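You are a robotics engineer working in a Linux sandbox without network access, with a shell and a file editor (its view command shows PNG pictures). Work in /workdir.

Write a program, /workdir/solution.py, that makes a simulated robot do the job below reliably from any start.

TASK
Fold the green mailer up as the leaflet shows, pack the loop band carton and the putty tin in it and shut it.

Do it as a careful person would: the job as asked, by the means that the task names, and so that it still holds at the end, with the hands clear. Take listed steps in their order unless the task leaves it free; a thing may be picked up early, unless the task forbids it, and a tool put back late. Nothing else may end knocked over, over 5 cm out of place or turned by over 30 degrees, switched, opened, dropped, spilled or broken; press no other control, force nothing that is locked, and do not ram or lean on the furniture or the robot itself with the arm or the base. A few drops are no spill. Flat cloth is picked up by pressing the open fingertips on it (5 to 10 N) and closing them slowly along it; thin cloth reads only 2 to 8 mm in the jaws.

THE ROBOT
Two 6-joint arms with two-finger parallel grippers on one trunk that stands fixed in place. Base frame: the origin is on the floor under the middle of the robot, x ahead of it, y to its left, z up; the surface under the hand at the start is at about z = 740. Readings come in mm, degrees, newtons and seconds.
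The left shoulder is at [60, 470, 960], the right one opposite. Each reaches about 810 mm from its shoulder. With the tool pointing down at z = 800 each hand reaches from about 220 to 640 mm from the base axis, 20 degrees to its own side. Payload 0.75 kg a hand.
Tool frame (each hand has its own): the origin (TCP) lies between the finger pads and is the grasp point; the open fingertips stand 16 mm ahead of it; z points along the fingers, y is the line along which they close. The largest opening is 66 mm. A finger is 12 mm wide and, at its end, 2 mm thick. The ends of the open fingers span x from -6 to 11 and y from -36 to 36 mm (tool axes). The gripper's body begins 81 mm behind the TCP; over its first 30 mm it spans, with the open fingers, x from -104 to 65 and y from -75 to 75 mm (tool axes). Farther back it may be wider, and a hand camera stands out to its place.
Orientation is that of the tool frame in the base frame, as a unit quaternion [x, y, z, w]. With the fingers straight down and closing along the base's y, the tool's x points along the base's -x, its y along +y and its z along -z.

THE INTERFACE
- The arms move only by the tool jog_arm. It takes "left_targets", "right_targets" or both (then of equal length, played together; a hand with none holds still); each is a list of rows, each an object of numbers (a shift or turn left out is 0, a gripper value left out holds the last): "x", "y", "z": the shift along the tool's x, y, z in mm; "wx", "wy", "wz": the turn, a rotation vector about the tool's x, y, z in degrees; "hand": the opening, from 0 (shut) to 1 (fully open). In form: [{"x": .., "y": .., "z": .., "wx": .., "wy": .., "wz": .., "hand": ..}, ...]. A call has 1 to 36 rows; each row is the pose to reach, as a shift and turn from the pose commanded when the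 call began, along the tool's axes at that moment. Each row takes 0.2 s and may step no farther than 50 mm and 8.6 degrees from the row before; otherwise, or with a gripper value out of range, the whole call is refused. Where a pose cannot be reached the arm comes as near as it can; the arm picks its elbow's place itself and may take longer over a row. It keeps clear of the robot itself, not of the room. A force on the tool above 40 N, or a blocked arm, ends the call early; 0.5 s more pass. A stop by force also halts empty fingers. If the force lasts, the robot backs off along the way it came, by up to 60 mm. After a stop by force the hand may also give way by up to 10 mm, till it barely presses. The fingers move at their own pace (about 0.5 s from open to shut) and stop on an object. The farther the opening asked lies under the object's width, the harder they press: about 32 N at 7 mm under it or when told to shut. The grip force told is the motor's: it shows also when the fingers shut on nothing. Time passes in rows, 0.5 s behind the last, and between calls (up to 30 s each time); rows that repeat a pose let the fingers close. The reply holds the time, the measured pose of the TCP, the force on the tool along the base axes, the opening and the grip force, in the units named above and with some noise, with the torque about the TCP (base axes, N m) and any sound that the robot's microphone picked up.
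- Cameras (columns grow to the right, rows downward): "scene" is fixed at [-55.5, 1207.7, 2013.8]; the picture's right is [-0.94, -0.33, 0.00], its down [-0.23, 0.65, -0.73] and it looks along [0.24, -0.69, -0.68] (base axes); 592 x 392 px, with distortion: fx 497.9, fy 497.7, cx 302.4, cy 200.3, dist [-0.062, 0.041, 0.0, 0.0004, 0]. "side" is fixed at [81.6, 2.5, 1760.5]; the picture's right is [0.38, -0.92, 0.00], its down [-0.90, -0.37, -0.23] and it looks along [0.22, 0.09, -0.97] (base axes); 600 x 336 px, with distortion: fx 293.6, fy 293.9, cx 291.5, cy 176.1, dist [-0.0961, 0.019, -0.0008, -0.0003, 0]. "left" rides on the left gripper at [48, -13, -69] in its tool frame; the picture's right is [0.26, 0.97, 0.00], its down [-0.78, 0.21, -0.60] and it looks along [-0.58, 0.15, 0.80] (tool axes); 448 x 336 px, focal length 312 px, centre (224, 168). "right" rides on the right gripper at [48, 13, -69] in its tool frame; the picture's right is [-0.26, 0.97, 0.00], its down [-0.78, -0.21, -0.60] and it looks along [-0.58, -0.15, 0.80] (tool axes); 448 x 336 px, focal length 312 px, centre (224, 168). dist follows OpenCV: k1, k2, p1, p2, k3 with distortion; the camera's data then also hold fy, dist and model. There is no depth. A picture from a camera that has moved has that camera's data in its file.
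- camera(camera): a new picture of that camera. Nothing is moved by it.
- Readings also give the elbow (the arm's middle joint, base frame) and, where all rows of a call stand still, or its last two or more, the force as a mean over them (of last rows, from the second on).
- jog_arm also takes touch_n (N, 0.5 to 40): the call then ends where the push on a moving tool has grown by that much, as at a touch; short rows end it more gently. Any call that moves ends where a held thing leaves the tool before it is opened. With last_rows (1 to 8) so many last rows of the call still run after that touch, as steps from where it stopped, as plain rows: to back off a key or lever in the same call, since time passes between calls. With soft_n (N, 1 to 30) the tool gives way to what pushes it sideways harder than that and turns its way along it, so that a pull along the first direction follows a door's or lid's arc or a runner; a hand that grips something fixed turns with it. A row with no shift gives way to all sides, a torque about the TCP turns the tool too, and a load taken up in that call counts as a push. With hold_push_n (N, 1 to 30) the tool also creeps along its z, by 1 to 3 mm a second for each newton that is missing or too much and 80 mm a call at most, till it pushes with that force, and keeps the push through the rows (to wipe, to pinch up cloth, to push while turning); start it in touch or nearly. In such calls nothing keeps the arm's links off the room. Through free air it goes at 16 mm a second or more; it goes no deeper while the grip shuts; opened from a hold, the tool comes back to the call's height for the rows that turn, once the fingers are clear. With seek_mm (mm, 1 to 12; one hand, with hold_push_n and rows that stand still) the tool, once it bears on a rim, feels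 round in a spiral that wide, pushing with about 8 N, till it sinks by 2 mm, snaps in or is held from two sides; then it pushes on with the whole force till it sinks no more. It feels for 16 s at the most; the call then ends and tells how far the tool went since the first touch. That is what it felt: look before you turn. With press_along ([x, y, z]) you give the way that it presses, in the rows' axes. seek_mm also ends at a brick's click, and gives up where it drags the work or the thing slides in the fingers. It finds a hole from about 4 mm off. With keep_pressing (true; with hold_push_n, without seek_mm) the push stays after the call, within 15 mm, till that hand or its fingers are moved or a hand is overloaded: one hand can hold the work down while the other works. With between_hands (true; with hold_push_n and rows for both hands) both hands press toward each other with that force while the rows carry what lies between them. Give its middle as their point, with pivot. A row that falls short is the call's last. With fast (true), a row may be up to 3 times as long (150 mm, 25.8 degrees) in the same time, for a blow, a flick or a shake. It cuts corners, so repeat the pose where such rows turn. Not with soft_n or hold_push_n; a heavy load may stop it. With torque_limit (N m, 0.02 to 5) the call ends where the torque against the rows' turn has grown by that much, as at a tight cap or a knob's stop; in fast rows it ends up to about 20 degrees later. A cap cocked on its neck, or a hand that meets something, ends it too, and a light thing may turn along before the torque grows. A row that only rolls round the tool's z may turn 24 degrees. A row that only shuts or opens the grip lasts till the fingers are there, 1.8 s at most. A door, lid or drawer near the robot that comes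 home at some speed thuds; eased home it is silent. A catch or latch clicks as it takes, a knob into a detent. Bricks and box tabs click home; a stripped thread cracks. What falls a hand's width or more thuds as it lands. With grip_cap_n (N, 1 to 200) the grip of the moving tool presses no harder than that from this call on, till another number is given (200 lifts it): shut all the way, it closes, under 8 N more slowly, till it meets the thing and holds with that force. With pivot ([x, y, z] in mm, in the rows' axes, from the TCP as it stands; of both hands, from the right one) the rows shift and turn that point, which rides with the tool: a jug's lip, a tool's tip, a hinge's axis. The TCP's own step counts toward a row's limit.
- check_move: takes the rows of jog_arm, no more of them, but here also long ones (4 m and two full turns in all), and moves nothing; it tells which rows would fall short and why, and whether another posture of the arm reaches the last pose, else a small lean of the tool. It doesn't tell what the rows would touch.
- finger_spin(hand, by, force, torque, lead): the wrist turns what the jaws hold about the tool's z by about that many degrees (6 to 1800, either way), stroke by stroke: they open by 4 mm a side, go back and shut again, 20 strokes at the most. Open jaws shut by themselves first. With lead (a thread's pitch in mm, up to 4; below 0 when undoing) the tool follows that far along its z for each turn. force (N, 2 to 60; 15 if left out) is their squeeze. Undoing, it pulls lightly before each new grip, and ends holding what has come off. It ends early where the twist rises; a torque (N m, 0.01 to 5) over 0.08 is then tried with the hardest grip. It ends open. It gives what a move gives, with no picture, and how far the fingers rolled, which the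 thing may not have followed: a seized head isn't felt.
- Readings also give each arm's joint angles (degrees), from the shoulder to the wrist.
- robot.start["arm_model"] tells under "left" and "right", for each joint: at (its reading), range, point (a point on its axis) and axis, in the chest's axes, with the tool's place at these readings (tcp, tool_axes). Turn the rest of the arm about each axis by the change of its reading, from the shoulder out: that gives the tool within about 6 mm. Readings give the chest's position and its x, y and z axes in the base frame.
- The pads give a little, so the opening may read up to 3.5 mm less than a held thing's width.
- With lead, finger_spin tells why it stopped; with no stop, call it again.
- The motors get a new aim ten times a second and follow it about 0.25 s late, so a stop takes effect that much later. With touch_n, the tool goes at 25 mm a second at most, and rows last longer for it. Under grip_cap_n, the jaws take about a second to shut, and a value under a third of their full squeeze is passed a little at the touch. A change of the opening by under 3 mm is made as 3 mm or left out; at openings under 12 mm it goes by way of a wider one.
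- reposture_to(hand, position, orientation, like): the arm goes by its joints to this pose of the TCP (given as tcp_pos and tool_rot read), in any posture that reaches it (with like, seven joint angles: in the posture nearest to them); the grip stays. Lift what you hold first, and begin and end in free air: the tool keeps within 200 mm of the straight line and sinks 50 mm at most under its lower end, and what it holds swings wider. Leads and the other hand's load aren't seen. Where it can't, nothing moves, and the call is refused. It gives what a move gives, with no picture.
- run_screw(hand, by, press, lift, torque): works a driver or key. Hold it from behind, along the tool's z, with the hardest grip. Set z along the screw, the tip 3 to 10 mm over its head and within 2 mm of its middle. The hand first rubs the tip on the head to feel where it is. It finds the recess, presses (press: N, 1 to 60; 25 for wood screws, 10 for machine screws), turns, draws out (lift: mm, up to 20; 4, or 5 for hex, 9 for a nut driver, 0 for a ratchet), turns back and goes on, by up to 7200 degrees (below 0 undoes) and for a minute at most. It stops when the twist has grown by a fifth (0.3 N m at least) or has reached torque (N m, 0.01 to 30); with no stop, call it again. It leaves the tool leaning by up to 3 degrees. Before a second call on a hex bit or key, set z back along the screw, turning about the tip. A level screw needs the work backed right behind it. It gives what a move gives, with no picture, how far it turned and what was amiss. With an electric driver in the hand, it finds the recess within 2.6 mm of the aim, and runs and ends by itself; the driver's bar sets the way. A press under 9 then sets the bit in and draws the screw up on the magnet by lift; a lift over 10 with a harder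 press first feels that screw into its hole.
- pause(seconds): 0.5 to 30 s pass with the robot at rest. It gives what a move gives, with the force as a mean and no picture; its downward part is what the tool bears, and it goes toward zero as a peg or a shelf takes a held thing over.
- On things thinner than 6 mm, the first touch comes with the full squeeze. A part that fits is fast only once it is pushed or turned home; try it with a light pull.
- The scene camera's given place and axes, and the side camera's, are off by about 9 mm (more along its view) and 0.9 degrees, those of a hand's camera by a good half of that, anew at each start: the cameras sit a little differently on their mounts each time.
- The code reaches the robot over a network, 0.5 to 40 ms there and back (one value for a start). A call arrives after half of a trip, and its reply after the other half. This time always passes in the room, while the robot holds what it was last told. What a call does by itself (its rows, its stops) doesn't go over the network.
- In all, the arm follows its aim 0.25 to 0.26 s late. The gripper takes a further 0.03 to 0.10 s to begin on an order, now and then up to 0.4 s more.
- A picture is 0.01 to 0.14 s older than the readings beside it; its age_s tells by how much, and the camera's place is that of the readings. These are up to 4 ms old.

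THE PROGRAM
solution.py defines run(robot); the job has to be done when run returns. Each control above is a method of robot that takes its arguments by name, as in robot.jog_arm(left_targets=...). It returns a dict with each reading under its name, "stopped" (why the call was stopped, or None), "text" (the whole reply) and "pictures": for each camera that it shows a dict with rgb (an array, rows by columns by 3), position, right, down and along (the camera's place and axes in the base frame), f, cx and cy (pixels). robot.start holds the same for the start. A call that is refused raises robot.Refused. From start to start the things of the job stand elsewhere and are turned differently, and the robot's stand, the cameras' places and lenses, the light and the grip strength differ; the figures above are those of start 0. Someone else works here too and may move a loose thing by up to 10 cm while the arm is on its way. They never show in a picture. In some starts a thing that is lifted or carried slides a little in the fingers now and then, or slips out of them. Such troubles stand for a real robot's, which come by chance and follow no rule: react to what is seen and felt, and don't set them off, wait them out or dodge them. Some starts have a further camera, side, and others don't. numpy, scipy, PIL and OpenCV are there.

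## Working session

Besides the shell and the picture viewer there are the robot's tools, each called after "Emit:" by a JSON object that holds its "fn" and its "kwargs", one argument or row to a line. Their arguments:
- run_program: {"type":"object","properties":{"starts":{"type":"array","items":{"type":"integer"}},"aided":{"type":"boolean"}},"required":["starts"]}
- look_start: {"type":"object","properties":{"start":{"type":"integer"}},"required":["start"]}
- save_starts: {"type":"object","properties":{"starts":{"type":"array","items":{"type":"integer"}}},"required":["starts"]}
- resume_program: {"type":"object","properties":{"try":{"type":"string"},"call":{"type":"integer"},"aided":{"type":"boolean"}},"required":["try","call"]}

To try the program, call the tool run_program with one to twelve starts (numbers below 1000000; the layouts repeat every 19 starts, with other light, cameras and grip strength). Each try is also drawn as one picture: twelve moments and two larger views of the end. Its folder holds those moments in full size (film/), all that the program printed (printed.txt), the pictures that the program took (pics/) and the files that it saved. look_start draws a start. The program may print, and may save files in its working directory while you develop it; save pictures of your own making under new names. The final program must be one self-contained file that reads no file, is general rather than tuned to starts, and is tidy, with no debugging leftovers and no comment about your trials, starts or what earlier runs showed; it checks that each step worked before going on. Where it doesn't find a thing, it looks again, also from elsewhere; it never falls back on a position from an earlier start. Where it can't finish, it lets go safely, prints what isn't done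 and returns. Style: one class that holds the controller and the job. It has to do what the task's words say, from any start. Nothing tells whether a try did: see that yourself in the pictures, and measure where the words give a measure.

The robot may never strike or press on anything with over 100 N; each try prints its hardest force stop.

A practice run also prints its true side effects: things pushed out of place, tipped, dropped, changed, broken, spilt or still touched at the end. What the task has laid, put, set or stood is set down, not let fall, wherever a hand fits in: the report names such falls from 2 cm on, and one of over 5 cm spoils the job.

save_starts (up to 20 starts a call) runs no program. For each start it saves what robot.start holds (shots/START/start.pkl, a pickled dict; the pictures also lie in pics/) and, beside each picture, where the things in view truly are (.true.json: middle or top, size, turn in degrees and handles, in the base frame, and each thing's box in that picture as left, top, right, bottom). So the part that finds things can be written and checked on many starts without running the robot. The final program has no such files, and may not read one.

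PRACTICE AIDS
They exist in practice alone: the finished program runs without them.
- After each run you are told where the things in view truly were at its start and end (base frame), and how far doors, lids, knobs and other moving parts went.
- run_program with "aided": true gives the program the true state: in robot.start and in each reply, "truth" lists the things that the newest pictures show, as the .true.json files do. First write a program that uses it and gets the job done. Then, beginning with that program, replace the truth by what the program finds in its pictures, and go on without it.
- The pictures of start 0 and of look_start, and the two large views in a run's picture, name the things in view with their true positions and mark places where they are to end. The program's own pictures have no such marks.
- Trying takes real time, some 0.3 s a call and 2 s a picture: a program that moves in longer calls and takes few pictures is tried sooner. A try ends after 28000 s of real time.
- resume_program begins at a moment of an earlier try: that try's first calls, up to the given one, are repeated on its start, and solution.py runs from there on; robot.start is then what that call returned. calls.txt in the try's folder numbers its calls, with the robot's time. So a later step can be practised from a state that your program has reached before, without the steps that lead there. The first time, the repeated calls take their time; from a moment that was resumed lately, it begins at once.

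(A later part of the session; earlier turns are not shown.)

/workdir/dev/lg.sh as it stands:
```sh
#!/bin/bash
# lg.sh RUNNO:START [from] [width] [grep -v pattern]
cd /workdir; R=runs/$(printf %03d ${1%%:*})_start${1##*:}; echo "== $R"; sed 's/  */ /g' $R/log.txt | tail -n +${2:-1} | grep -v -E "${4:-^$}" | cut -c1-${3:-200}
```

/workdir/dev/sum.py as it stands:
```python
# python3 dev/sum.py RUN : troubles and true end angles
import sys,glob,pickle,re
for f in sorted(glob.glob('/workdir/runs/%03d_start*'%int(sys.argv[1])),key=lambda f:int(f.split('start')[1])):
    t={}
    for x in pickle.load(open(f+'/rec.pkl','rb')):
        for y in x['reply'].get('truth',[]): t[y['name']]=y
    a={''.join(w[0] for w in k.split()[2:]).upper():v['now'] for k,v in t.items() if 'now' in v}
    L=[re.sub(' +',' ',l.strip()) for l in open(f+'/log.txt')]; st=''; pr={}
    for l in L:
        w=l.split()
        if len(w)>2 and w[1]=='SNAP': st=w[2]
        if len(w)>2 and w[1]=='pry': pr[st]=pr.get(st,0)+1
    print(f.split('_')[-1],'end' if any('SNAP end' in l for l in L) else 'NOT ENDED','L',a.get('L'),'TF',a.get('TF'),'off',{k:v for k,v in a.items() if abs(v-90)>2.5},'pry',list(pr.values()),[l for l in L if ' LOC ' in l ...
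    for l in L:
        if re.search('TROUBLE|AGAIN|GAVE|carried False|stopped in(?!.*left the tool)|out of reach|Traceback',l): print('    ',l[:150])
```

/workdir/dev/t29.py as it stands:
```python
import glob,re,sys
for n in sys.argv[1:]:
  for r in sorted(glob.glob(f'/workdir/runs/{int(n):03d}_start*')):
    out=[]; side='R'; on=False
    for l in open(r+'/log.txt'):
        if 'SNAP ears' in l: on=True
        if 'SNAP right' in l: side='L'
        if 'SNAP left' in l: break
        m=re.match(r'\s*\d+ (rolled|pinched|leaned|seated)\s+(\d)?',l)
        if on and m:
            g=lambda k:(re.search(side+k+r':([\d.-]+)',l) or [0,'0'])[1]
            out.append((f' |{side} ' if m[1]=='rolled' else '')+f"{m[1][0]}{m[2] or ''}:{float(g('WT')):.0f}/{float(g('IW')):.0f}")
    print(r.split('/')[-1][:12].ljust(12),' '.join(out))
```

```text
truly, parts that move: green mailer right back ear turns from 90 (shut) to 0 (open) degrees: 0 at the start, -62.2 to 145.2 on the way, 89.6 at the end; green mailer right lid wing turns from 90 (shut) to 0 (open) degrees: 0 at the start, 0 to 93.4 on the way, 88.8 at the end; green mailer back wall turns from 90 (shut) to 0 (open) degrees: -0 at the start, -0 to 157.2 on the way, 91 at the end; green mailer lid turns from 90 (shut) to 0 (open) degrees: -0 at the start, -2.8 to 91.2 on the way, 91.2 at the end; green mailer right outer wall turns from 90 (shut) to 0 (open) degrees: 0 at the start, -0.1 to 90.4 on the way, 89.6 at the end; green mailer right wall top turns from 90 (shut) to 0 (open) degrees: 0 at the start, 0 to 97.9 on the way, 92.3 at the end; green mailer left inner wall turns from 90 (shut) to 0 (open) degrees: 0 at the start, 0 to 107.3 on the way, 88.8 at the end; green mailer right inner wall turns from 90 (shut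) to 0 (open) degrees: 0 at the start, 0 to 111 on the way, 87.3 at the end

start 326: the program ran to its end; ended at 917 s after 439 calls; force stops 0; side effects: none; picture: runs/081_start326/film.png
truly, at the start (base frame, mm): green mailer middle [319.0, 31.0, 741.0], turned -70.0 degrees; loop band carton middle [475.0, 318.0, 749.0], turned -75.0 degrees; green mailer inside top [323.0, 32.0, 743.0], turned -70.0 degrees; putty tin middle [238.0, -265.0, 749.0], turned -142.0 degrees; green mailer left lid wing middle [455.0, 198.0, 741.0], turned to 0.0 degrees (shut 90.0, open 0.0); green mailer left back ear middle [363.0, 177.0, 741.0], turned to 0.0 degrees (shut 90.0, open 0.0); green mailer right front ear middle [274.0, -115.0, 741.0], turned to -0.0 degrees (shut 90.0, open 0.0); thumb nut middle [460.0, 475.0, 747.0], turned 180.0 degrees; green mailer lid middle [492.0, 94.0, 741.0], turned to -0.0 degrees (shut 90.0, open 0.0); thumb nut middle [400.0, 475.0, 747.0], turned 180.0 degrees; green mailer left inner wall middle [251.0, 218.0, 741.0], turned to 0.0 degrees (shut 90.0, open 0.0); green mailer left wall top middle [262.0, 186.0, 741.0], turned to 0.0 degrees (shut 90.0, open 0.0); green mailer left outer wall middle [274.0, 153.0, 741.0], turned to 0.0 degrees (shut 90.0, open 0.0); green mailer tuck flap middle [575.0, 124.0, 741.0], turned to -0.0 degrees (shut 90.0, open 0.0); green mailer right outer wall middle [363.0, -91.0, 741.0], turned to 0.0 degrees (shut 90.0, open 0.0); green mailer front wall middle [232.0, -1.0, 741.0], turned to 0.0 degrees (shut 90.0, open 0.0)
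truly, at the end (base frame, mm): green mailer middle [393.0, 1.0, 741.0], turned -91.0 degrees; loop band carton middle [396.0, 41.0, 752.0], turned 179.0 degrees; green mailer inside top [397.0, 1.0, 743.0], turned -91.0 degrees; putty tin middle [383.0, -33.0, 752.0], turned 150.0 degrees; thumb nut middle [400.0, 475.0, 747.0], turned 180.0 degrees; thumb nut middle [460.0, 475.0, 747.0], turned 180.0 degrees; thumb nut middle [400.0, 535.0, 747.0], turned 180.0 degrees; thumb nut middle [460.0, 535.0, 747.0], turned 180.0 degrees; cover rail middle [430.0, 604.0, 744.0], turned 0.0 degrees; green mailer left wall top middle [396.0, 97.0, 805.0], turned to 89.6 degrees (shut 90.0, open 0.0); green mailer right wall top middle [391.0, -94.0, 805.0], turned to 89.7 degrees (shut 90.0, open 0.0); cover rail middle [430.0, 660.0, 744.0], turned 0.0 degrees; green mailer left front ear middle [361.0, 97.0, 772.0], turned to 89.5 degrees (shut 90.0, open 0.0); green mailer left outer wall middle [396.0, 100.0, 773.0], turned to 89.6 degrees (shut 90.0, open 0.0); green mailer right outer wall middle [391.0, -97.0, 773.0], turned to 89.6 degrees (shut 90.0, open 0.0); green mailer right front ear middle [357.0, -93.0, 772.0], turned to 89.5 degrees (shut 90.0, open 0.0)
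truly, parts that move: green mailer left lid wing turns from 90 (shut) to 0 (open) degrees: 0 at the start, -28.2 to 94.1 on the way, 89 at the end; green mailer left back ear turns from 90 (shut) to 0 (open) degrees: 0 at the start, -61.3 to 141.1 on the way, 89.6 at the end; green mailer right front ear turns from 90 (shut) to 0 (open) degrees: -0 at the start, -71.2 to 139.2 on the way, 89.5 at the end; green mailer lid turns from 90 (shut) to 0 (open) degrees: -0 at the start, -2 to 91.5 on the way, 91.5 at the end; green mailer left inner wall turns from 90 (shut) to 0 (open) degrees: 0 at the start, -0.1 to 110.4 on the way, 89.8 at the end; green mailer left wall top turns from 90 (shut) to 0 (open) degrees: 0 at the start, 0 to 98.3 on the way, 89.6 at the end; green mailer left outer wall turns from 90 (shut) to 0 (open) degrees: 0 at the start, -0.1 to 90.4 on the way, 89.6 at the end; green mailer tuck flap turns from 90 (shut) to 0 (open) degrees: -0 at the start, -0 to 121 on the way, 88.1 at the end

start 327: the program ran to its end; ended at 820 s after 373 calls; force stops 0; side effects: none; picture: runs/081_start327/film.png
truly, at the start (base frame, mm): green mailer middle [273.0, 41.0, 741.0], turned -88.0 degrees; loop band carton middle [268.0, 416.0, 749.0], turned 51.0 degrees; green mailer inside top [277.0, 41.0, 743.0], turned -88.0 degrees; putty tin middle [453.0, -277.0, 749.0], turned -178.0 degrees; green mailer right outer wall middle [278.0, -89.0, 741.0], turned to 0.0 degrees (shut 90.0, open 0.0); green mailer right wall top middle [279.0, -124.0, 741.0], turned to 0.0 degrees (shut 90.0, open 0.0); green mailer right front ear middle [186.0, -85.0, 741.0], turned to -0.0 degrees (shut 90.0, open 0.0); green mailer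 right inner wall middle [280.0, -158.0, 741.0], turned to 0.0 degrees (shut 90.0, open 0.0); green mailer right back ear middle [369.0, -78.0, 741.0], turned to 0.0 degrees (shut 90.0, open 0.0); green mailer front wall middle [180.0, 37.0, 741.0], turned to 0.0 degrees (shut 90.0, open 0.0); green mailer back wall middle [366.0, 44.0, 741.0], turned to -0.0 degrees (shut 90.0, open 0.0); green mailer left back ear middle [360.0, 166.0, 741.0], turned to 0.0 degrees (shut 90.0, open 0.0); green mailer left lid wing middle [454.0, 158.0, 741.0], turned to 0.0 degrees (shut 90.0, open 0.0); green mailer right lid wing middle [462.0, -63.0, 741.0], turned to 0.0 degrees (shut 90.0, open 0.0); green mailer left inner wall middle [266.0, 240.0, 741.0], turned to 0.0 degrees (shut 90.0, open 0.0); green mailer left wall top middle [267.0, 206.0, 741.0], turned to 0.0 degrees (shut 90.0, open 0.0)
truly, at the end (base frame, mm): green mailer middle [414.0, -12.0, 741.0], turned -94.0 degrees; loop band carton middle [425.0, 23.0, 752.0], turned 180.0 degrees; green mailer inside top [418.0, -13.0, 743.0], turned -94.0 degrees; putty tin middle [403.0, -47.0, 752.0], turned -153.0 degrees; thumb nut middle [400.0, 475.0, 747.0], turned 180.0 degrees; thumb nut middle [460.0, 475.0, 747.0], turned 180.0 degrees; thumb nut middle [400.0, 535.0, 747.0], turned 180.0 degrees; thumb nut middle [460.0, 535.0, 747.0], turned 180.0 degrees; cover rail middle [430.0, 604.0, 744.0], turned 0.0 degrees; green mailer right wall top middle [408.0, -107.0, 805.0], turned to 90.2 degrees (shut 90.0, open 0.0); cover rail middle [430.0, 660.0, 744.0], turned 0.0 degrees; green mailer right outer wall middle [407.0, -111.0, 773.0], turned to 89.6 degrees (shut 90.0, open 0.0); green mailer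 right front ear middle [373.0, -105.0, 772.0], turned to 89.5 degrees (shut 90.0, open 0.0); green mailer left wall top middle [421.0, 83.0, 804.0], turned to 90.5 degrees (shut 90.0, open 0.0); green mailer right inner wall middle [408.0, -103.0, 773.0], turned to 89.2 degrees (shut 90.0, open 0.0); green mailer right lid wing middle [409.0, -100.0, 779.0], turned to 89.0 degrees (shut 90.0, open 0.0)
truly, parts that move: green mailer right outer wall turns from 90 (shut) to 0 (open) degrees: 0 at the start, 0 to 90.4 on the way, 89.6 at the end; green mailer right wall top turns from 90 (shut) to 0 (open) degrees: 0 at the start, 0 to 98.4 on the way, 90.2 at the end; green mailer right front ear turns from 90 (shut) to 0 (open) degrees: -0 at the start, -59.6 to 140.7 on the way, 89.5 at the end; green mailer right inner wall turns from 90 (shut) to 0 (open) degrees: 0 at the start, 0 to 112.2 on the way, 89.2 at the end; green mailer right back ear turns from 90 (shut) to 0 (open) degrees: 0 at the start, -63.4 to 145.8 on the way, 89.6 at the end; green mailer front wall turns from 90 (shut) to 0 (open) degrees: 0 at the start, 0 to 155.2 on the way, 89.3 at the end; green mailer back wall turns from 90 (shut) to 0 (open) degrees: -0 at the start, -0 to 157.6 on the way, 90.8 at the end; green mailer left back ear turns from 90 (shut) to 0 (open) degrees: 0 at the start, -63.4 to 147.6 on the way, 89.6 at the end

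start 328: the program ran to its end; ended at 886 s after 406 calls; force stops 0; side effects: none; picture: runs/081_start328/film.png
truly, at the start (base frame, mm): green mailer middle [325.0, 42.0, 741.0], turned -124.0 degrees; loop band carton middle [378.0, 310.0, 749.0], turned 173.0 degrees; green mailer inside top [328.0, 40.0, 743.0], turned -124.0 degrees; putty tin middle [369.0, -231.0, 749.0], turned 46.0 degrees; green mailer right back ear middle [333.0, -111.0, 741.0], turned to 0.0 degrees (shut 90.0, open 0.0); green mailer right lid wing middle [418.0, -153.0, 741.0], turned to 0.0 degrees (shut 90.0, open 0.0); green mailer right outer wall middle [253.0, -67.0, 741.0], turned to 0.0 degrees (shut 90.0, open 0.0); green mailer right wall top middle [233.0, -96.0, 741.0], turned to 0.0 degrees (shut 90.0, open 0.0); green mailer right inner wall middle [214.0, -124.0, 741.0], turned to 0.0 degrees (shut 90.0, open 0.0); green mailer back wall middle [402.0, -10.0, 741.0], turned to -0.0 degrees (shut 90.0, open 0.0); green mailer lid middle [478.0, -60.0, 741.0], turned to -0.0 degrees (shut 90.0, open 0.0); green mailer left front ear middle [316.0, 194.0, 741.0], turned to -0.0 degrees (shut 90.0, open 0.0); green mailer right front ear middle [180.0, -10.0, 741.0], turned to -0.0 degrees (shut 90.0, open 0.0); green mailer left wall top middle [416.0, 179.0, 741.0], turned to 0.0 degrees (shut 90.0, open 0.0); green mailer left inner wall middle [435.0, 208.0, 741.0], turned to 0.0 degrees (shut 90.0, open 0.0); green mailer left outer wall middle [396.0, 150.0, 741.0], turned to 0.0 degrees (shut 90.0, open 0.0)
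truly, at the end (base frame, mm): green mailer middle [409.0, -3.0, 741.0], turned -92.0 degrees; loop band carton middle [413.0, 34.0, 752.0], turned -1.0 degrees; green mailer inside top [413.0, -4.0, 743.0], turned -92.0 degrees; putty tin middle [399.0, -38.0, 752.0], turned 13.0 degrees; thumb nut middle [450.0, 475.0, 747.0], turned 180.0 degrees; thumb nut middle [450.0, 535.0, 747.0], turned 180.0 degrees; thumb nut middle [510.0, 475.0, 747.0], turned 180.0 degrees; thumb nut middle [510.0, 535.0, 747.0], turned 180.0 degrees; cover rail middle [480.0, 604.0, 744.0], turned 0.0 degrees; green mailer right wall top middle [406.0, -99.0, 804.0], turned to 90.5 degrees (shut 90.0, open 0.0); green mailer left wall top middle [411.0, 92.0, 805.0], turned to 89.6 degrees (shut 90.0, open 0.0); green mailer right outer wall middle [406.0, -102.0, 773.0], turned to 89.6 degrees (shut 90.0, open 0.0); green mailer right front ear middle [372.0, -98.0, 772.0], turned to 89.5 degrees (shut 90.0, open 0.0); green mailer right inner wall middle [406.0, -95.0, 773.0], turned to 88.9 degrees (shut 90.0, open 0.0); green mailer right lid wing middle [407.0, -91.0, 779.0], turned to 89.0 degrees (shut 90.0, open 0.0); cover rail middle [480.0, 660.0, 744.0], turned 0.0 degrees
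truly, parts that move: green mailer right back ear turns from 90 (shut) to 0 (open) degrees: 0 at the start, -65.5 to 148 on the way, 89.5 at the end; green mailer right lid wing turns from 90 (shut) to 0 (open) degrees: 0 at the start, 0 to 93.7 on the way, 89 at the end; green mailer right outer wall turns from 90 (shut) to 0 (open) degrees: 0 at the start, -0.1 to 90.4 on the way, 89.6 at the end; green mailer right wall top turns from 90 (shut) to 0 (open) degrees: 0 at the start, 0 to 98.4 on the way, 90.5 at the end; green mailer right inner wall turns from 90 (shut) to 0 (open) degrees: 0 at the start, 0 to 110.5 on the way, 88.9 at the end; green mailer back wall turns from 90 (shut) to 0 (open) degrees: -0 at the start, -0.1 to 158.3 on the way, 90.7 at the end; green mailer lid turns from 90 (shut) to 0 (open) degrees: -0 at the start, -3.4 to 91.5 on the way, 91.5 at the end; green mailer left front ear turns from 90 (shut) to 0 (open) degrees: -0 at the start, -65.3 to 143.1 on the way, 89.5 at the end

start 329: the program ran to its end; ended at 843 s after 371 calls; force stops 0; side effects: none; picture: runs/081_start329/film.png
truly, at the start (base frame, mm): green mailer middle [314.0, 20.0, 741.0], turned -114.0 degrees; loop band carton middle [304.0, 412.0, 749.0], turned 12.0 degrees; green mailer inside top [317.0, 18.0, 743.0], turned -114.0 degrees; putty tin middle [384.0, -285.0, 749.0], turned -138.0 degrees; green mailer right back ear middle [347.0, -130.0, 741.0], turned to 0.0 degrees (shut 90.0, open 0.0); green mailer right outer wall middle [260.0, -99.0, 741.0], turned to 0.0 degrees (shut 90.0, open 0.0); green mailer back wall middle [399.0, -19.0, 741.0], turned to -0.0 degrees (shut 90.0, open 0.0); green mailer right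 wall top middle [246.0, -131.0, 741.0], turned to 0.0 degrees (shut 90.0, open 0.0); green mailer right lid wing middle [437.0, -157.0, 741.0], turned to 0.0 degrees (shut 90.0, open 0.0); green mailer left front ear middle [280.0, 169.0, 741.0], turned to -0.0 degrees (shut 90.0, open 0.0); green mailer left outer wall middle [367.0, 138.0, 741.0], turned to 0.0 degrees (shut 90.0, open 0.0); green mailer right inner wall middle [232.0, -162.0, 741.0], turned to 0.0 degrees (shut 90.0, open 0.0); green mailer left wall top middle [381.0, 170.0, 741.0], turned to 0.0 degrees (shut 90.0, open 0.0); green mailer lid middle [482.0, -56.0, 741.0], turned to -0.0 degrees (shut 90.0, open 0.0); green mailer left inner wall middle [395.0, 201.0, 741.0], turned to 0.0 degrees (shut 90.0, open 0.0); green mailer right front ear middle [180.0, -54.0, 741.0], turned to -0.0 degrees (shut 90.0, open 0.0)
truly, at the end (base frame, mm): green mailer middle [406.0, -7.0, 741.0], turned -91.0 degrees; loop band carton middle [408.0, 28.0, 752.0], turned 179.0 degrees; green mailer inside top [410.0, -7.0, 743.0], turned -91.0 degrees; putty tin middle [394.0, -42.0, 752.0], turned -139.0 degrees; thumb nut middle [400.0, 535.0, 747.0], turned 180.0 degrees; cover rail middle [430.0, 604.0, 744.0], turned 0.0 degrees; green mailer right wall top middle [405.0, -102.0, 805.0], turned to 89.9 degrees (shut 90.0, open 0.0); cover rail middle [430.0, 660.0, 744.0], turned 0.0 degrees; green mailer right front ear middle [370.0, -102.0, 772.0], turned to 89.5 degrees (shut 90.0, open 0.0); green mailer right outer wall middle [405.0, -106.0, 773.0], turned to 89.6 degrees (shut 90.0, open 0.0); green mailer left wall top middle [406.0, 88.0, 805.0], turned to 90.3 degrees (shut 90.0, open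 0.0); green mailer right inner wall middle [405.0, -99.0, 774.0], turned to 89.5 degrees (shut 90.0, open 0.0); green mailer right lid wing middle [405.0, -95.0, 779.0], turned to 89.0 degrees (shut 90.0, open 0.0); green mailer right back ear middle [438.0, -103.0, 771.0], turned to 89.5 degrees (shut 90.0, open 0.0); green mailer left front ear middle [372.0, 88.0, 772.0], turned to 89.5 degrees (shut 90.0, open 0.0); green mailer left outer wall middle [407.0, 91.0, 773.0], turned to 89.6 degrees (shut 90.0, open 0.0)
truly, parts that move: green mailer right back ear turns from 90 (shut) to 0 (open) degrees: 0 at the start, -64.9 to 146 on the way, 89.5 at the end; green mailer right outer wall turns from 90 (shut) to 0 (open) degrees: 0 at the start, -0.1 to 90.4 on the way, 89.6 at the end; green mailer back wall turns from 90 (shut) to 0 (open) degrees: -0 at the start, -0 to 158.1 on the way, 90.7 at the end; green mailer right wall top turns from 90 (shut) to 0 (open) degrees: 0 at the start, 0 to 98.3 on the way, 89.9 at the end; green mailer right lid wing turns from 90 (shut) to 0 (open) degrees: 0 at the start, -0.1 to 93.7 on the way, 89 at the end; green mailer left front ear turns from 90 (shut) to 0 (open) degrees: -0 at the start, -67.5 to 142.2 on the way, 89.5 at the end; green mailer left outer wall turns from 90 (shut) to 0 (open) degrees: 0 at the start, -0.1 to 90.4 on the way, 89.6 at the end; green mailer right inner wall turns from 90 (shut) to 0 (open) degrees: 0 at the start, 0 to 111 on the way, 89.5 at the end

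start 330: the program ran to its end; ended at 856 s after 399 calls; force stops 0; side effects: none; picture: runs/081_start330/film.png
truly, at the start (base frame, mm): green mailer middle [256.0, 30.0, 741.0], turned -66.0 degrees; loop band carton middle [317.0, 348.0, 749.0], turned 154.0 degrees; green mailer inside top [260.0, 32.0, 743.0], turned -66.0 degrees; putty tin middle [349.0, -255.0, 749.0], turned 149.0 degrees; green mailer left lid wing middle [380.0, 207.0, 741.0], turned to 0.0 degrees (shut 90.0, open 0.0); thumb nut middle [400.0, 425.0, 747.0], turned -180.0 degrees; thumb nut middle [460.0, 425.0, 747.0], turned -180.0 degrees; green mailer tuck flap middle [504.0, 142.0, 741.0], turned to -0.0 degrees (shut 90.0, open 0.0); green mailer left back ear middle [289.0, 179.0, 741.0], turned to 0.0 degrees (shut 90.0, open 0.0); green mailer lid middle [424.0, 106.0, 741.0], turned to -0.0 degrees (shut 90.0, open 0.0); green mailer right wall top middle [324.0, -120.0, 741.0], turned to 0.0 degrees (shut 90.0, open 0.0); green mailer right outer wall middle [310.0, -89.0, 741.0], turned to 0.0 degrees (shut 90.0, open 0.0); green mailer right inner wall middle [338.0, -152.0, 741.0], turned to 0.0 degrees (shut 90.0, open 0.0); thumb nut middle [400.0, 485.0, 747.0], turned -180.0 degrees; thumb nut middle [460.0, 485.0, 747.0], turned -180.0 degrees; green mailer right back ear middle [390.0, -44.0, 741.0], turned to 0.0 degrees (shut 90.0, open 0.0)
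truly, at the end (base frame, mm): green mailer middle [406.0, -16.0, 741.0], turned -92.0 degrees; loop band carton middle [408.0, 21.0, 752.0], turned -1.0 degrees; green mailer inside top [410.0, -16.0, 743.0], turned -92.0 degrees; putty tin middle [393.0, -50.0, 752.0], turned 147.0 degrees; thumb nut middle [400.0, 425.0, 747.0], turned -180.0 degrees; thumb nut middle [400.0, 485.0, 747.0], turned -180.0 degrees; thumb nut middle [460.0, 425.0, 747.0], turned -180.0 degrees; thumb nut middle [460.0, 485.0, 747.0], turned -180.0 degrees; cover rail middle [430.0, 554.0, 744.0], turned 0.0 degrees; cover rail middle [430.0, 610.0, 744.0], turned 0.0 degrees; green mailer right wall top middle [402.0, -111.0, 804.0], turned to 93.9 degrees (shut 90.0, open 0.0); green mailer right front ear middle [368.0, -110.0, 772.0], turned to 89.5 degrees (shut 90.0, open 0.0); green mailer right outer wall middle [402.0, -114.0, 773.0], turned to 89.6 degrees (shut 90.0, open 0.0); green mailer right lid wing middle [403.0, -104.0, 779.0], turned to 88.1 degrees (shut 90.0, open 0.0); green mailer right inner wall middle [402.0, -108.0, 773.0], turned to 86.4 degrees (shut 90.0, open 0.0); green mailer left wall top middle [409.0, 79.0, 804.0], turned to 92.4 degrees (shut 90.0, open 0.0)
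truly, parts that move: green mailer left lid wing turns from 90 (shut) to 0 (open) degrees: 0 at the start, -28.2 to 93.1 on the way, 89 at the end; green mailer tuck flap turns from 90 (shut) to 0 (open) degrees: -0 at the start, -0 to 116.5 on the way, 88.1 at the end; green mailer left back ear turns from 90 (shut) to 0 (open) degrees: 0 at the start, -60 to 143 on the way, 89.6 at the end; green mailer lid turns from 90 (shut) to 0 (open) degrees: -0 at the start, -1.5 to 91.5 on the way, 91.5 at the end; green mailer right wall top turns from 90 (shut) to 0 (open) degrees: 0 at the start, 0 to 98.4 on the way, 93.9 at the end; green mailer right outer wall turns from 90 (shut) to 0 (open) degrees: 0 at the start, -0.1 to 90.4 on the way, 89.6 at the end; green mailer right inner wall turns from 90 (shut) to 0 (open) degrees: 0 at the start, 0 to 109.9 on the way, 86.4 at the end; green mailer right back ear turns from 90 (shut) to 0 (open) degrees: 0 at the start, -60 to 146.8 on the way, 89.6 at the end

start 331: the program ran to its end; ended at 836 s after 380 calls; force stops 0; side effects: none; picture: runs/081_start331/film.png
truly, at the start (base frame, mm): green mailer middle [326.0, 32.0, 741.0], turned -64.0 degrees; loop band carton middle [442.0, 305.0, 749.0], turned 152.0 degrees; green mailer inside top [330.0, 34.0, 743.0], turned -64.0 degrees; putty tin middle [386.0, -280.0, 749.0], turned 50.0 degrees; green mailer right front ear middle [298.0, -118.0, 741.0], turned to -0.0 degrees (shut 90.0, open 0.0); green mailer front wall middle [243.0, -8.0, 741.0], turned to 0.0 degrees (shut 90.0, open 0.0); green mailer left back ear middle [355.0, 183.0, 741.0], turned to 0.0 degrees (shut 90.0, open 0.0); green mailer right outer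 wall middle [383.0, -84.0, 741.0], turned to 0.0 degrees (shut 90.0, open 0.0); green mailer left lid wing middle [445.0, 213.0, 741.0], turned to 0.0 degrees (shut 90.0, open 0.0); green mailer right wall top middle [399.0, -116.0, 741.0], turned to 0.0 degrees (shut 90.0, open 0.0); green mailer left wall top middle [254.0, 181.0, 741.0], turned to 0.0 degrees (shut 90.0, open 0.0); green mailer left outer wall middle [270.0, 149.0, 741.0], turned to 0.0 degrees (shut 90.0, open 0.0); green mailer left inner wall middle [239.0, 212.0, 741.0], turned to 0.0 degrees (shut 90.0, open 0.0); green mailer right inner wall middle [414.0, -147.0, 741.0], turned to 0.0 degrees (shut 90.0, open 0.0); green mailer back wall middle [410.0, 73.0, 741.0], turned to -0.0 degrees (shut 90.0, open 0.0); green mailer lid middle [492.0, 113.0, 741.0], turned to -0.0 degrees (shut 90.0, open 0.0)
truly, at the end (base frame, mm): green mailer middle [411.0, -8.0, 741.0], turned -90.0 degrees; loop band carton middle [412.0, 32.0, 752.0], turned 0.0 degrees; green mailer inside top [415.0, -8.0, 743.0], turned -90.0 degrees; putty tin middle [401.0, -43.0, 752.0], turned 80.0 degrees; thumb nut middle [450.0, 425.0, 747.0], turned -180.0 degrees; thumb nut middle [450.0, 485.0, 747.0], turned -180.0 degrees; thumb nut middle [510.0, 425.0, 747.0], turned -180.0 degrees; thumb nut middle [510.0, 485.0, 747.0], turned -180.0 degrees; cover rail middle [480.0, 554.0, 744.0], turned 0.0 degrees; cover rail middle [480.0, 610.0, 744.0], turned 0.0 degrees; green mailer right wall top middle [410.0, -103.0, 805.0], turned to 90.3 degrees (shut 90.0, open 0.0); green mailer left wall top middle [412.0, 87.0, 804.0], turned to 94.8 degrees (shut 90.0, open 0.0); green mailer right front ear middle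 [376.0, -103.0, 772.0], turned to 89.5 degrees (shut 90.0, open 0.0); green mailer right outer wall middle [410.0, -106.0, 773.0], turned to 89.6 degrees (shut 90.0, open 0.0); green mailer right inner wall middle [410.0, -99.0, 773.0], turned to 89.1 degrees (shut 90.0, open 0.0); green mailer right lid wing middle [411.0, -95.0, 779.0], turned to 89.0 degrees (shut 90.0, open 0.0)
truly, parts that move: green mailer right front ear turns from 90 (shut) to 0 (open) degrees: -0 at the start, -69.4 to 140.1 on the way, 89.5 at the end; green mailer front wall turns from 90 (shut) to 0 (open) degrees: 0 at the start, 0 to 158.3 on the way, 89.2 at the end; green mailer left back ear turns from 90 (shut) to 0 (open) degrees: 0 at the start, -65 to 137.2 on the way, 89.6 at the end; green mailer right outer wall turns from 90 (shut) to 0 (open) degrees: 0 at the start, 0 to 90.4 on the way, 89.6 at the end; green mailer left lid wing turns from 90 (shut) to 0 (open) degrees: 0 at the start, -28.4 to 93.2 on the way, 88.9 at the end; green mailer right wall top turns from 90 (shut) to 0 (open) degrees: 0 at the start, 0 to 97.4 on the way, 90.3 at the end; green mailer left wall top turns from 90 (shut) to 0 (open) degrees: 0 at the start, -0.1 to 98.3 on the way, 94.8 at the end; green mailer left outer wall turns from 90 (shut) to 0 (open) degrees: 0 at the start, 0 to 90.4 on the way, 89.6 at the end
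```

```bash
cd /workdir; python3 dev/sum.py 81; python3 dev/t29.py 81; grep -h -A1 " pried " runs/081_*/log.txt | grep LOC | sed 's/  */ /g' | cut -c1-160
```

```text
start320 end L 91.4 TF 88.2 off {'LIW': 85.8, 'LWT': 93.6, 'RWT': 93.3, 'RIW': 86.2} pry [1, 1, 1, 1]  0.87 L=88(91) TF=90(88) LIW=9
start321 end L 91.3 TF 88.2 off {} pry [1, 1, 1, 1]  0.81 L=89(91) TF=90(88)
start322 end L 91.5 TF 88.1 off {'LIW': 86.9, 'RWT': 92.7} pry [1, 2, 1, 1]  0.86 L=88(92) TF=90(88) LIW=9
     99 AGAIN the mailer is not within reach
start323 end L 91.2 TF 88.4 off {} pry [1, 1, 1, 1]  0.82 L=90(91) TF=91(88) LLW=8
start324 end L 91.1 TF 88.5 off {} pry [1, 1, 1, 1]  0.88 L=90(91) TF=91(88)
start325 end L 91.2 TF 88.4 off {'RIW': 87.3} pry [1, 1, 1, 1]  0.85 L=89(91) TF=90(88)
     89 AGAIN the mailer is not within reach
start326 end L 91.5 TF 88.1 off {} pry [1, 1, 1, 1]  0.76 L=90(92) TF=91(88)
     84 carried False -343.64,-6.26,27.41 T 236,-267,749 y-144 t0
     362 carried False -4.17,-238.66,31.95 T 524,-258,749 y122 t0
     371 AGAIN the putty tin is not packed
start327 end L 91.4 TF 88.1 off {} pry [1, 1, 1, 1]  0.87 L=90(91) TF=90(88)
start328 end L 91.5 TF 88.1 off {} pry [1, 3, 1, 1]  0.81 L=90(92) TF=89(88)
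     91 AGAIN the mailer is not within reach
start329 end L 91.5 TF 88.1 off {} pry [1, 1, 1, 1]  0.85 L=91(92) TF=90(88)
     362 AGAIN the lid is not shut
start330 end L 91.5 TF 88.1 off {'RWT': 93.9, 'RIW': 86.4, 'LIW': 86.9} pry [2, 1, 1, 1]  0.87 L=90(92) TF=92(88) LIW=9
start331 end L 91.1 TF 88.5 off {'LWT': 94.8, 'LIW': 84.7} pry [1, 1, 1, 1]  0.88 L=89(91) TF=90(88) LWT=8
081_start320  |R r:98/61 p:69/111 l2:81/99 s2:95/86  |L r:98/62 p:72/108 l2:81/100 s2:95/86
081_start321  |R r:98/60 p:70/110 l2:80/100 s2:90/90  |L r:98/61 p:72/108 l2:81/100 s2:91/89
081_start322  |R r:98/60 p:72/108 l2:80/100 s2:91/88  |L r:98/61 p:71/109 l2:81/100 s2:92/87
081_start323  |R r:98/61 p:68/112 l2:80/100 s2:89/90  |L r:98/60 p:72/108 l2:80/100 s2:88/92
081_start324  |R r:98/61 p:69/111 l2:80/100 s2:90/89  |L r:98/60 p:70/110 l2:80/100 s2:89/90
081_start325  |R r:98/63 p:69/111 l2:80/100 s2:93/88  |L r:98/60 p:73/107 l2:80/100 s2:90/89
081_start326  |R r:98/60 p:71/109 l2:80/100 s2:90/90  |L r:98/61 p:70/110 l2:80/100 s2:90/90
081_start327  |R r:98/61 p:68/112 l2:80/101 s2:90/89  |L r:98/62 p:71/109 l2:81/100 s2:91/89
081_start328  |R r:98/62 p:70/110 l2:80/100 s2:91/89  |L r:98/60 p:71/109 l2:80/100 s2:89/90
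081_start329  |R r:98/61 p:69/111 l2:80/100 s2:90/90  |L r:98/61 p:70/110 l2:80/100 s2:91/89
081_start330  |R r:98/60 p:70/110 l2:80/101 s2:94/86  |L r:98/60 p:74/106 l2:80/100 s2:91/88
081_start331  |R r:97/64 p:69/111 l2:80/100 s2:91/89  |L r:98/62 p:72/108 l2:81/100 s2:94/86
204 LOC 401,3,1 d 1.0,0.1,1.0 sh 0.71 ROW=16(19) RWT=2(1) RIW=2(1)
248 LOC 406,0,-2 d 1.0,-0.4,0.5 sh 0.81 LOW=16(18) LWT=1(1) LIW=1(1) RWT=88(93) RIW=92(86)
222 LOC 403,-3,1 d 0.5,0.8,-0.8 sh 0.81 ROW=18(19) RWT=1(1) RIW=1(1)
266 LOC 401,-5,-1 d 1.4,-1.5,-0.2 sh 0.81 LOW=17(19) LWT=1(1) LIW=1(1)
248 LOC 404,-1,1 d 0.2,0.8,0.4 sh 0.80 ROW=16(19) RWT=2(1) RIW=2(1)
290 LOC 407,-6,-1 d -0.2,-0.7,-0.1 sh 0.81 LOW=16(18) LWT=1(1) LIW=0(1)
220 LOC 402,-3,0 d 0.3,1.1,-0.1 sh 0.85 ROW=17(18) RWT=1(1) RIW=1(1)
265 LOC 402,-4,-1 d 1.5,-1.4,-0.7 sh 0.78 LOW=16(18) LWT=-1(1) LIW=-0(1)
201 LOC 404,-3,1 d 1.0,-0.0,-0.6 sh 0.83 ROW=17(19) RWT=1(1) RIW=1(1)
245 LOC 404,-6,-2 d 0.6,-1.9,-0.1 sh 0.82 LOW=14(17) LWT=1(1) LIW=1(1)
225 LOC 403,-4,0 d 1.2,0.9,0.7 sh 0.80 ROW=17(19) RWT=2(1) RIW=1(1)
268 LOC 407,-7,-1 d 1.3,-0.9,0.1 sh 0.81 LOW=16(19) LWT=1(1) LIW=1(1)
251 LOC 403,-1,1 d 1.0,0.5,-0.3 sh 0.80 ROW=17(19) RWT=1(1) RIW=1(1)
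298 LOC 403,2,-0 d 0.8,-0.5,0.4 sh 0.77 LOW=15(18) LWT=1(1) LIW=1(1)
205 LOC 406,-1,1 d 2.1,2.5,-0.6 sh 0.80 ROW=17(19) RWT=1(1) RIW=1(1)
252 LOC 403,-3,-1 d 1.7,-0.4,-0.6 sh 0.80 LOW=16(19) LWT=0(1) LIW=0(1)
246 LOC 402,-4,1 d 1.2,0.0,-0.7 sh 0.85 ROW=17(18) RWT=1(1) RIW=1(1)
291 LOC 404,-7,-3 d 1.5,-1.3,-0.8 sh 0.84 LOW=16(19) LWT=0(1) LIW=0(1)
201 LOC 405,-2,0 d 1.9,-0.1,-0.2 sh 0.77 ROW=17(19) RWT=2(1) RIW=1(1)
246 LOC 404,-3,-2 d 1.2,-0.7,0.5 sh 0.80 LOW=16(19) LWT=1(1) LIW=1(1)
233 LOC 402,-4,0 d 0.9,2.1,-0.6 sh 0.83 ROW=17(19) RWT=1(1) RIW=1(1)
277 LOC 407,-10,-2 d 1.6,-0.6,-0.5 sh 0.78 LOW=15(19) LWT=0(1) LIW=0(1) RWT=88(93) RIW=92(86)
216 LOC 404,-3,1 d 1.2,0.7,0.2 sh 0.83 ROW=18(19) RWT=1(2) RIW=1(1)
261 LOC 404,-8,-3 d 1.0,-1.1,-0.0 sh 0.79 LOW=13(17) LWT=1(1) LIW=1(1)
```

```bash
cd /workdir && bash dev/lg.sh 81:329 1 220 | awk '$1>=335' | cut -c1-230; bash dev/lg.sh 81:326 1 200 | awk '($1>=70 && $1<=110) || ($1>=340 && $1<=395)'
```

```text
== runs/081_start329
335 pinched @403,-3,742 y0 t0 BW:91.1 FW:89.4 L:32.5 LLW:85.8 LWT:90.6 RBE:89.6 RFE:89.5 RIW:89.6 RLW:85.8 ROW:89.5 RWT:89.8
336 turned @403,-3,741 y0 t0 LFE:89.5 LIW:88.8 LLW:88 LOW:89.6 LWT:90.6 RBE:89.6 RFE:89.5 RIW:89.5 RLW:88 ROW:89.5 RWT:89.8 TF:94.8
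342 LOC 406,-9,-1 d 2.1,-2.1,-0.0 sh 0.82 L=38(38) TF=56(56)
345 pushed 55.55,37.95,0 1.46,-0.54,2.37 @403,-3,741 y0 t0 BW:91.2 FW:89.5 L:37.6 LLW:86.8 LWT:90.6 RBE:89.6 RFE:89.5 RIW:89.5 RLW:86.8 ROW:89.6 RWT:89.8 TF:58.7
346 pushed 80,40,2 0.58,-1.85,3.56 @403,-3,741 y0 t0 BW:91.1 FW:89.5 L:41.3 LLW:87.5 LWT:90.5 RBE:89.5 RFE:89.5 RIW:89.5 RLW:87.5 ROW:89.5 RWT:89.8 TF:77.8
347 pushed 100,45,4 0.02,-1.94,1.41 @403,-3,741 y-1 t0 BW:90.7 FW:89.5 L:47.6 LLW:88 LWT:90.5 RBE:89.5 RFE:89.5 RIW:89.5 RLW:87.9 ROW:89.5 RWT:89.8 TF:100.5
350 shut l -26,-30,115 e 0.6,-2.6,5.2 F -0,-0,-0 g33 | r -6,-93,68 e 1.5,0.2,0.5 F 1,1,0 g0 stopped in row 4 (left hand): the held thing left the tool; the commanded pose is now the measured one @404,-4,741 y0 t0 BW:90.5
351 pushed 120,50,4.50 0.52,-2.78,3.74 @404,-4,741 y0 t0 BW:90.5 FW:89.5 L:50.4 LLW:88 LWT:90.5 RBE:89.5 RFE:89.5 RIW:89.5 RLW:88 ROW:89.5 RWT:89.8 TF:116.9
352 pushed 120,58,3.50 1.72,-2.33,5.74 @404,-4,741 y-1 t0 BW:90.5 FW:89.5 L:57 LLW:88.2 LWT:90.5 RBE:89.5 RFE:89.5 RIW:89.5 RLW:88.2 ROW:89.5 RWT:89.8 TF:118.5
353 pushed 114,66,2.50 1.82,-2.43,4.86 @404,-4,741 y-1 t0 BW:90.5 FW:89.5 L:65 LLW:88.4 LWT:90.5 RBE:89.5 RFE:89.5 RIW:89.5 RLW:88.4 ROW:89.5 RWT:89.8 TF:112.5
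354 pushed 110,72,2.50 1.86,-2.15,4.52 @404,-4,741 y-1 t0 BW:90.5 FW:89.5 L:71.4 LLW:88.6 LWT:90.5 RBE:89.5 RFE:89.5 RIW:89.5 RLW:88.6 ROW:89.5 RWT:89.8 TF:109.7
355 opened @404,-4,741 y-1 t0 BW:90.6 FW:89.1 L:70.8 LLW:88.6 LWT:90.5 RBE:89.5 RFE:89.5 RIW:89.5 RLW:88.5 ROW:89.5 RWT:89.8 TF:101.8
356 shut @404,-4,741 y-1 t0 BW:91.2 FW:89.1 L:91 LFE:89.5 LLW:89 RBE:89.6 RFE:89.5 RIW:89.5 RLW:89 ROW:89.5 RWT:89.9 TF:88.6
362 LOC 407,-8,-1 d 1.6,-0.6,0.8 sh 0.87 L=83(91) TF=95(88)
362 AGAIN the lid is not shut
370 LOC 408,-11,-1 d 1.3,-1.1,0.7 sh 0.85 L=91(92) TF=90(88)
370 SNAP shut
371 SNAP end
71 look putty tin 244.84,-263.50,740.00,0.00 0.92 T 238,-265,749 y-142 t0
73 clutter {(588, np.float64(-258.0)): np.float64(0.0)}
75 look putty tin 245.52,-263.98,740.00,0.00 0.73 T 238,-265,749 y-142 t0
77 peek 244.15,-264.32,740.00,0.00 0.91 grip 245.52,-263.98,740.00,150.00 16 588.00,-258.00,740.00,60.00 T 238,-265,749 y-142 t0
80 gripped 54.10 16.00
83 aside r -177,-250,32 e -1.9,-1.1,-0.7 F -3,-2,-2 g50 stopped in row 7 (right hand): the held thing left the tool; the commanded pose is now the measured one @319,31,741 y20 t0
84 carried False -343.64,-6.26,27.41 T 236,-267,749 y-144 t0
89 look putty tin 243.18,-265.48,740.00,0.00 0.74 T 236,-267,749 y-144 t0
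91 clutter {(588, np.float64(-258.0)): np.float64(0.0)}
93 look putty tin 243.66,-265.05,740.00,0.00 0.74 T 236,-267,749 y-144 t0
95 peek 241.80,-266.02,740.00,0.00 0.90 grip 243.66,-265.05,740.00,150.00 16 588.00,-258.00,740.00,60.00 T 236,-267,749 y-144 t0
98 gripped 54.10 15.10
101 carried True 2.08,-2.08,0.58 T 585,-261,751 y126 t0
106 look putty tin 592.16,-258.91,740.00,0.00 0.93 T 585,-261,749 y126 t0
106 SNAP aside
109 LOC 324,32,20 d -0.4,0.2,0.0 sh 0.80 
343 LOC 397,4,-1 d 1.6,1.4,-0.6 sh 0.71 
346 look loop band carton 398.07,41.57,743.00,-1.20 0.52 T 393,42,752 y179 t0
348 look loop band carton 398.33,42.10,743.00,-1.20 0.62 T 393,42,752 y179 t0
348 packed -49.78,13.11,3.00 50.40,63.48,22.00
348 detour left 0.00,0.00,30.00 9.62 7.59
351 look putty tin 592.09,-258.68,740.00,0.00 0.93 T 585,-261,749 y126 t0
353 peek 590.50,-258.98,740.00,0.00 0.81 grip 592.09,-258.68,740.00,0.00 10 386.20,-31.92,743.00,-1.41 T 585,-261,749 y126 t0
356 gripped 54.30 15.90
361 packed r -10,-275,40 e 70.0,12.9,0.2 F -3,-2,-3 g50 stopped in row 5 (right hand): the held thing left the tool; the commanded pose is now the measured one @390,2,741 y-1 t0 BW:89.3 FW:89 RBE:89.5
362 carried False -4.17,-238.66,31.95 T 524,-258,749 y122 t0
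368 LOC 397,5,-1 d 1.5,2.2,-0.5 sh 0.72 
371 look putty tin 531.60,-256.67,740.00,0.00 0.92 T 524,-258,749 y122 t0
371 packed 112.66,-286.14,0.00 168.64,-230.16,19.00
371 AGAIN the putty tin is not packed
373 look putty tin 531.82,-257.15,740.00,0.00 0.82 T 524,-258,749 y122 t0
375 peek 530.13,-256.69,740.00,0.00 0.83 grip 531.82,-257.15,740.00,330.00 10 386.14,-31.09,743.00,-1.33 T 524,-258,749 y122 t0
378 gripped 54.00 15.30
382 detour right 0.00,0.00,80.00 20 14.67
384 carried True -0.66,-0.15,0.22 T 380,-32,753 y151 t0
390 LOC 396,3,-1 d 1.7,2.2,-0.1 sh 0.69 
393 look putty tin 385.16,-32.69,743.00,0.00 0.61 T 379,-34,752 y151 t0
393 packed -38.42,-63.50,3.00 17.58,-7.51,22.00
393 SNAP packed
```

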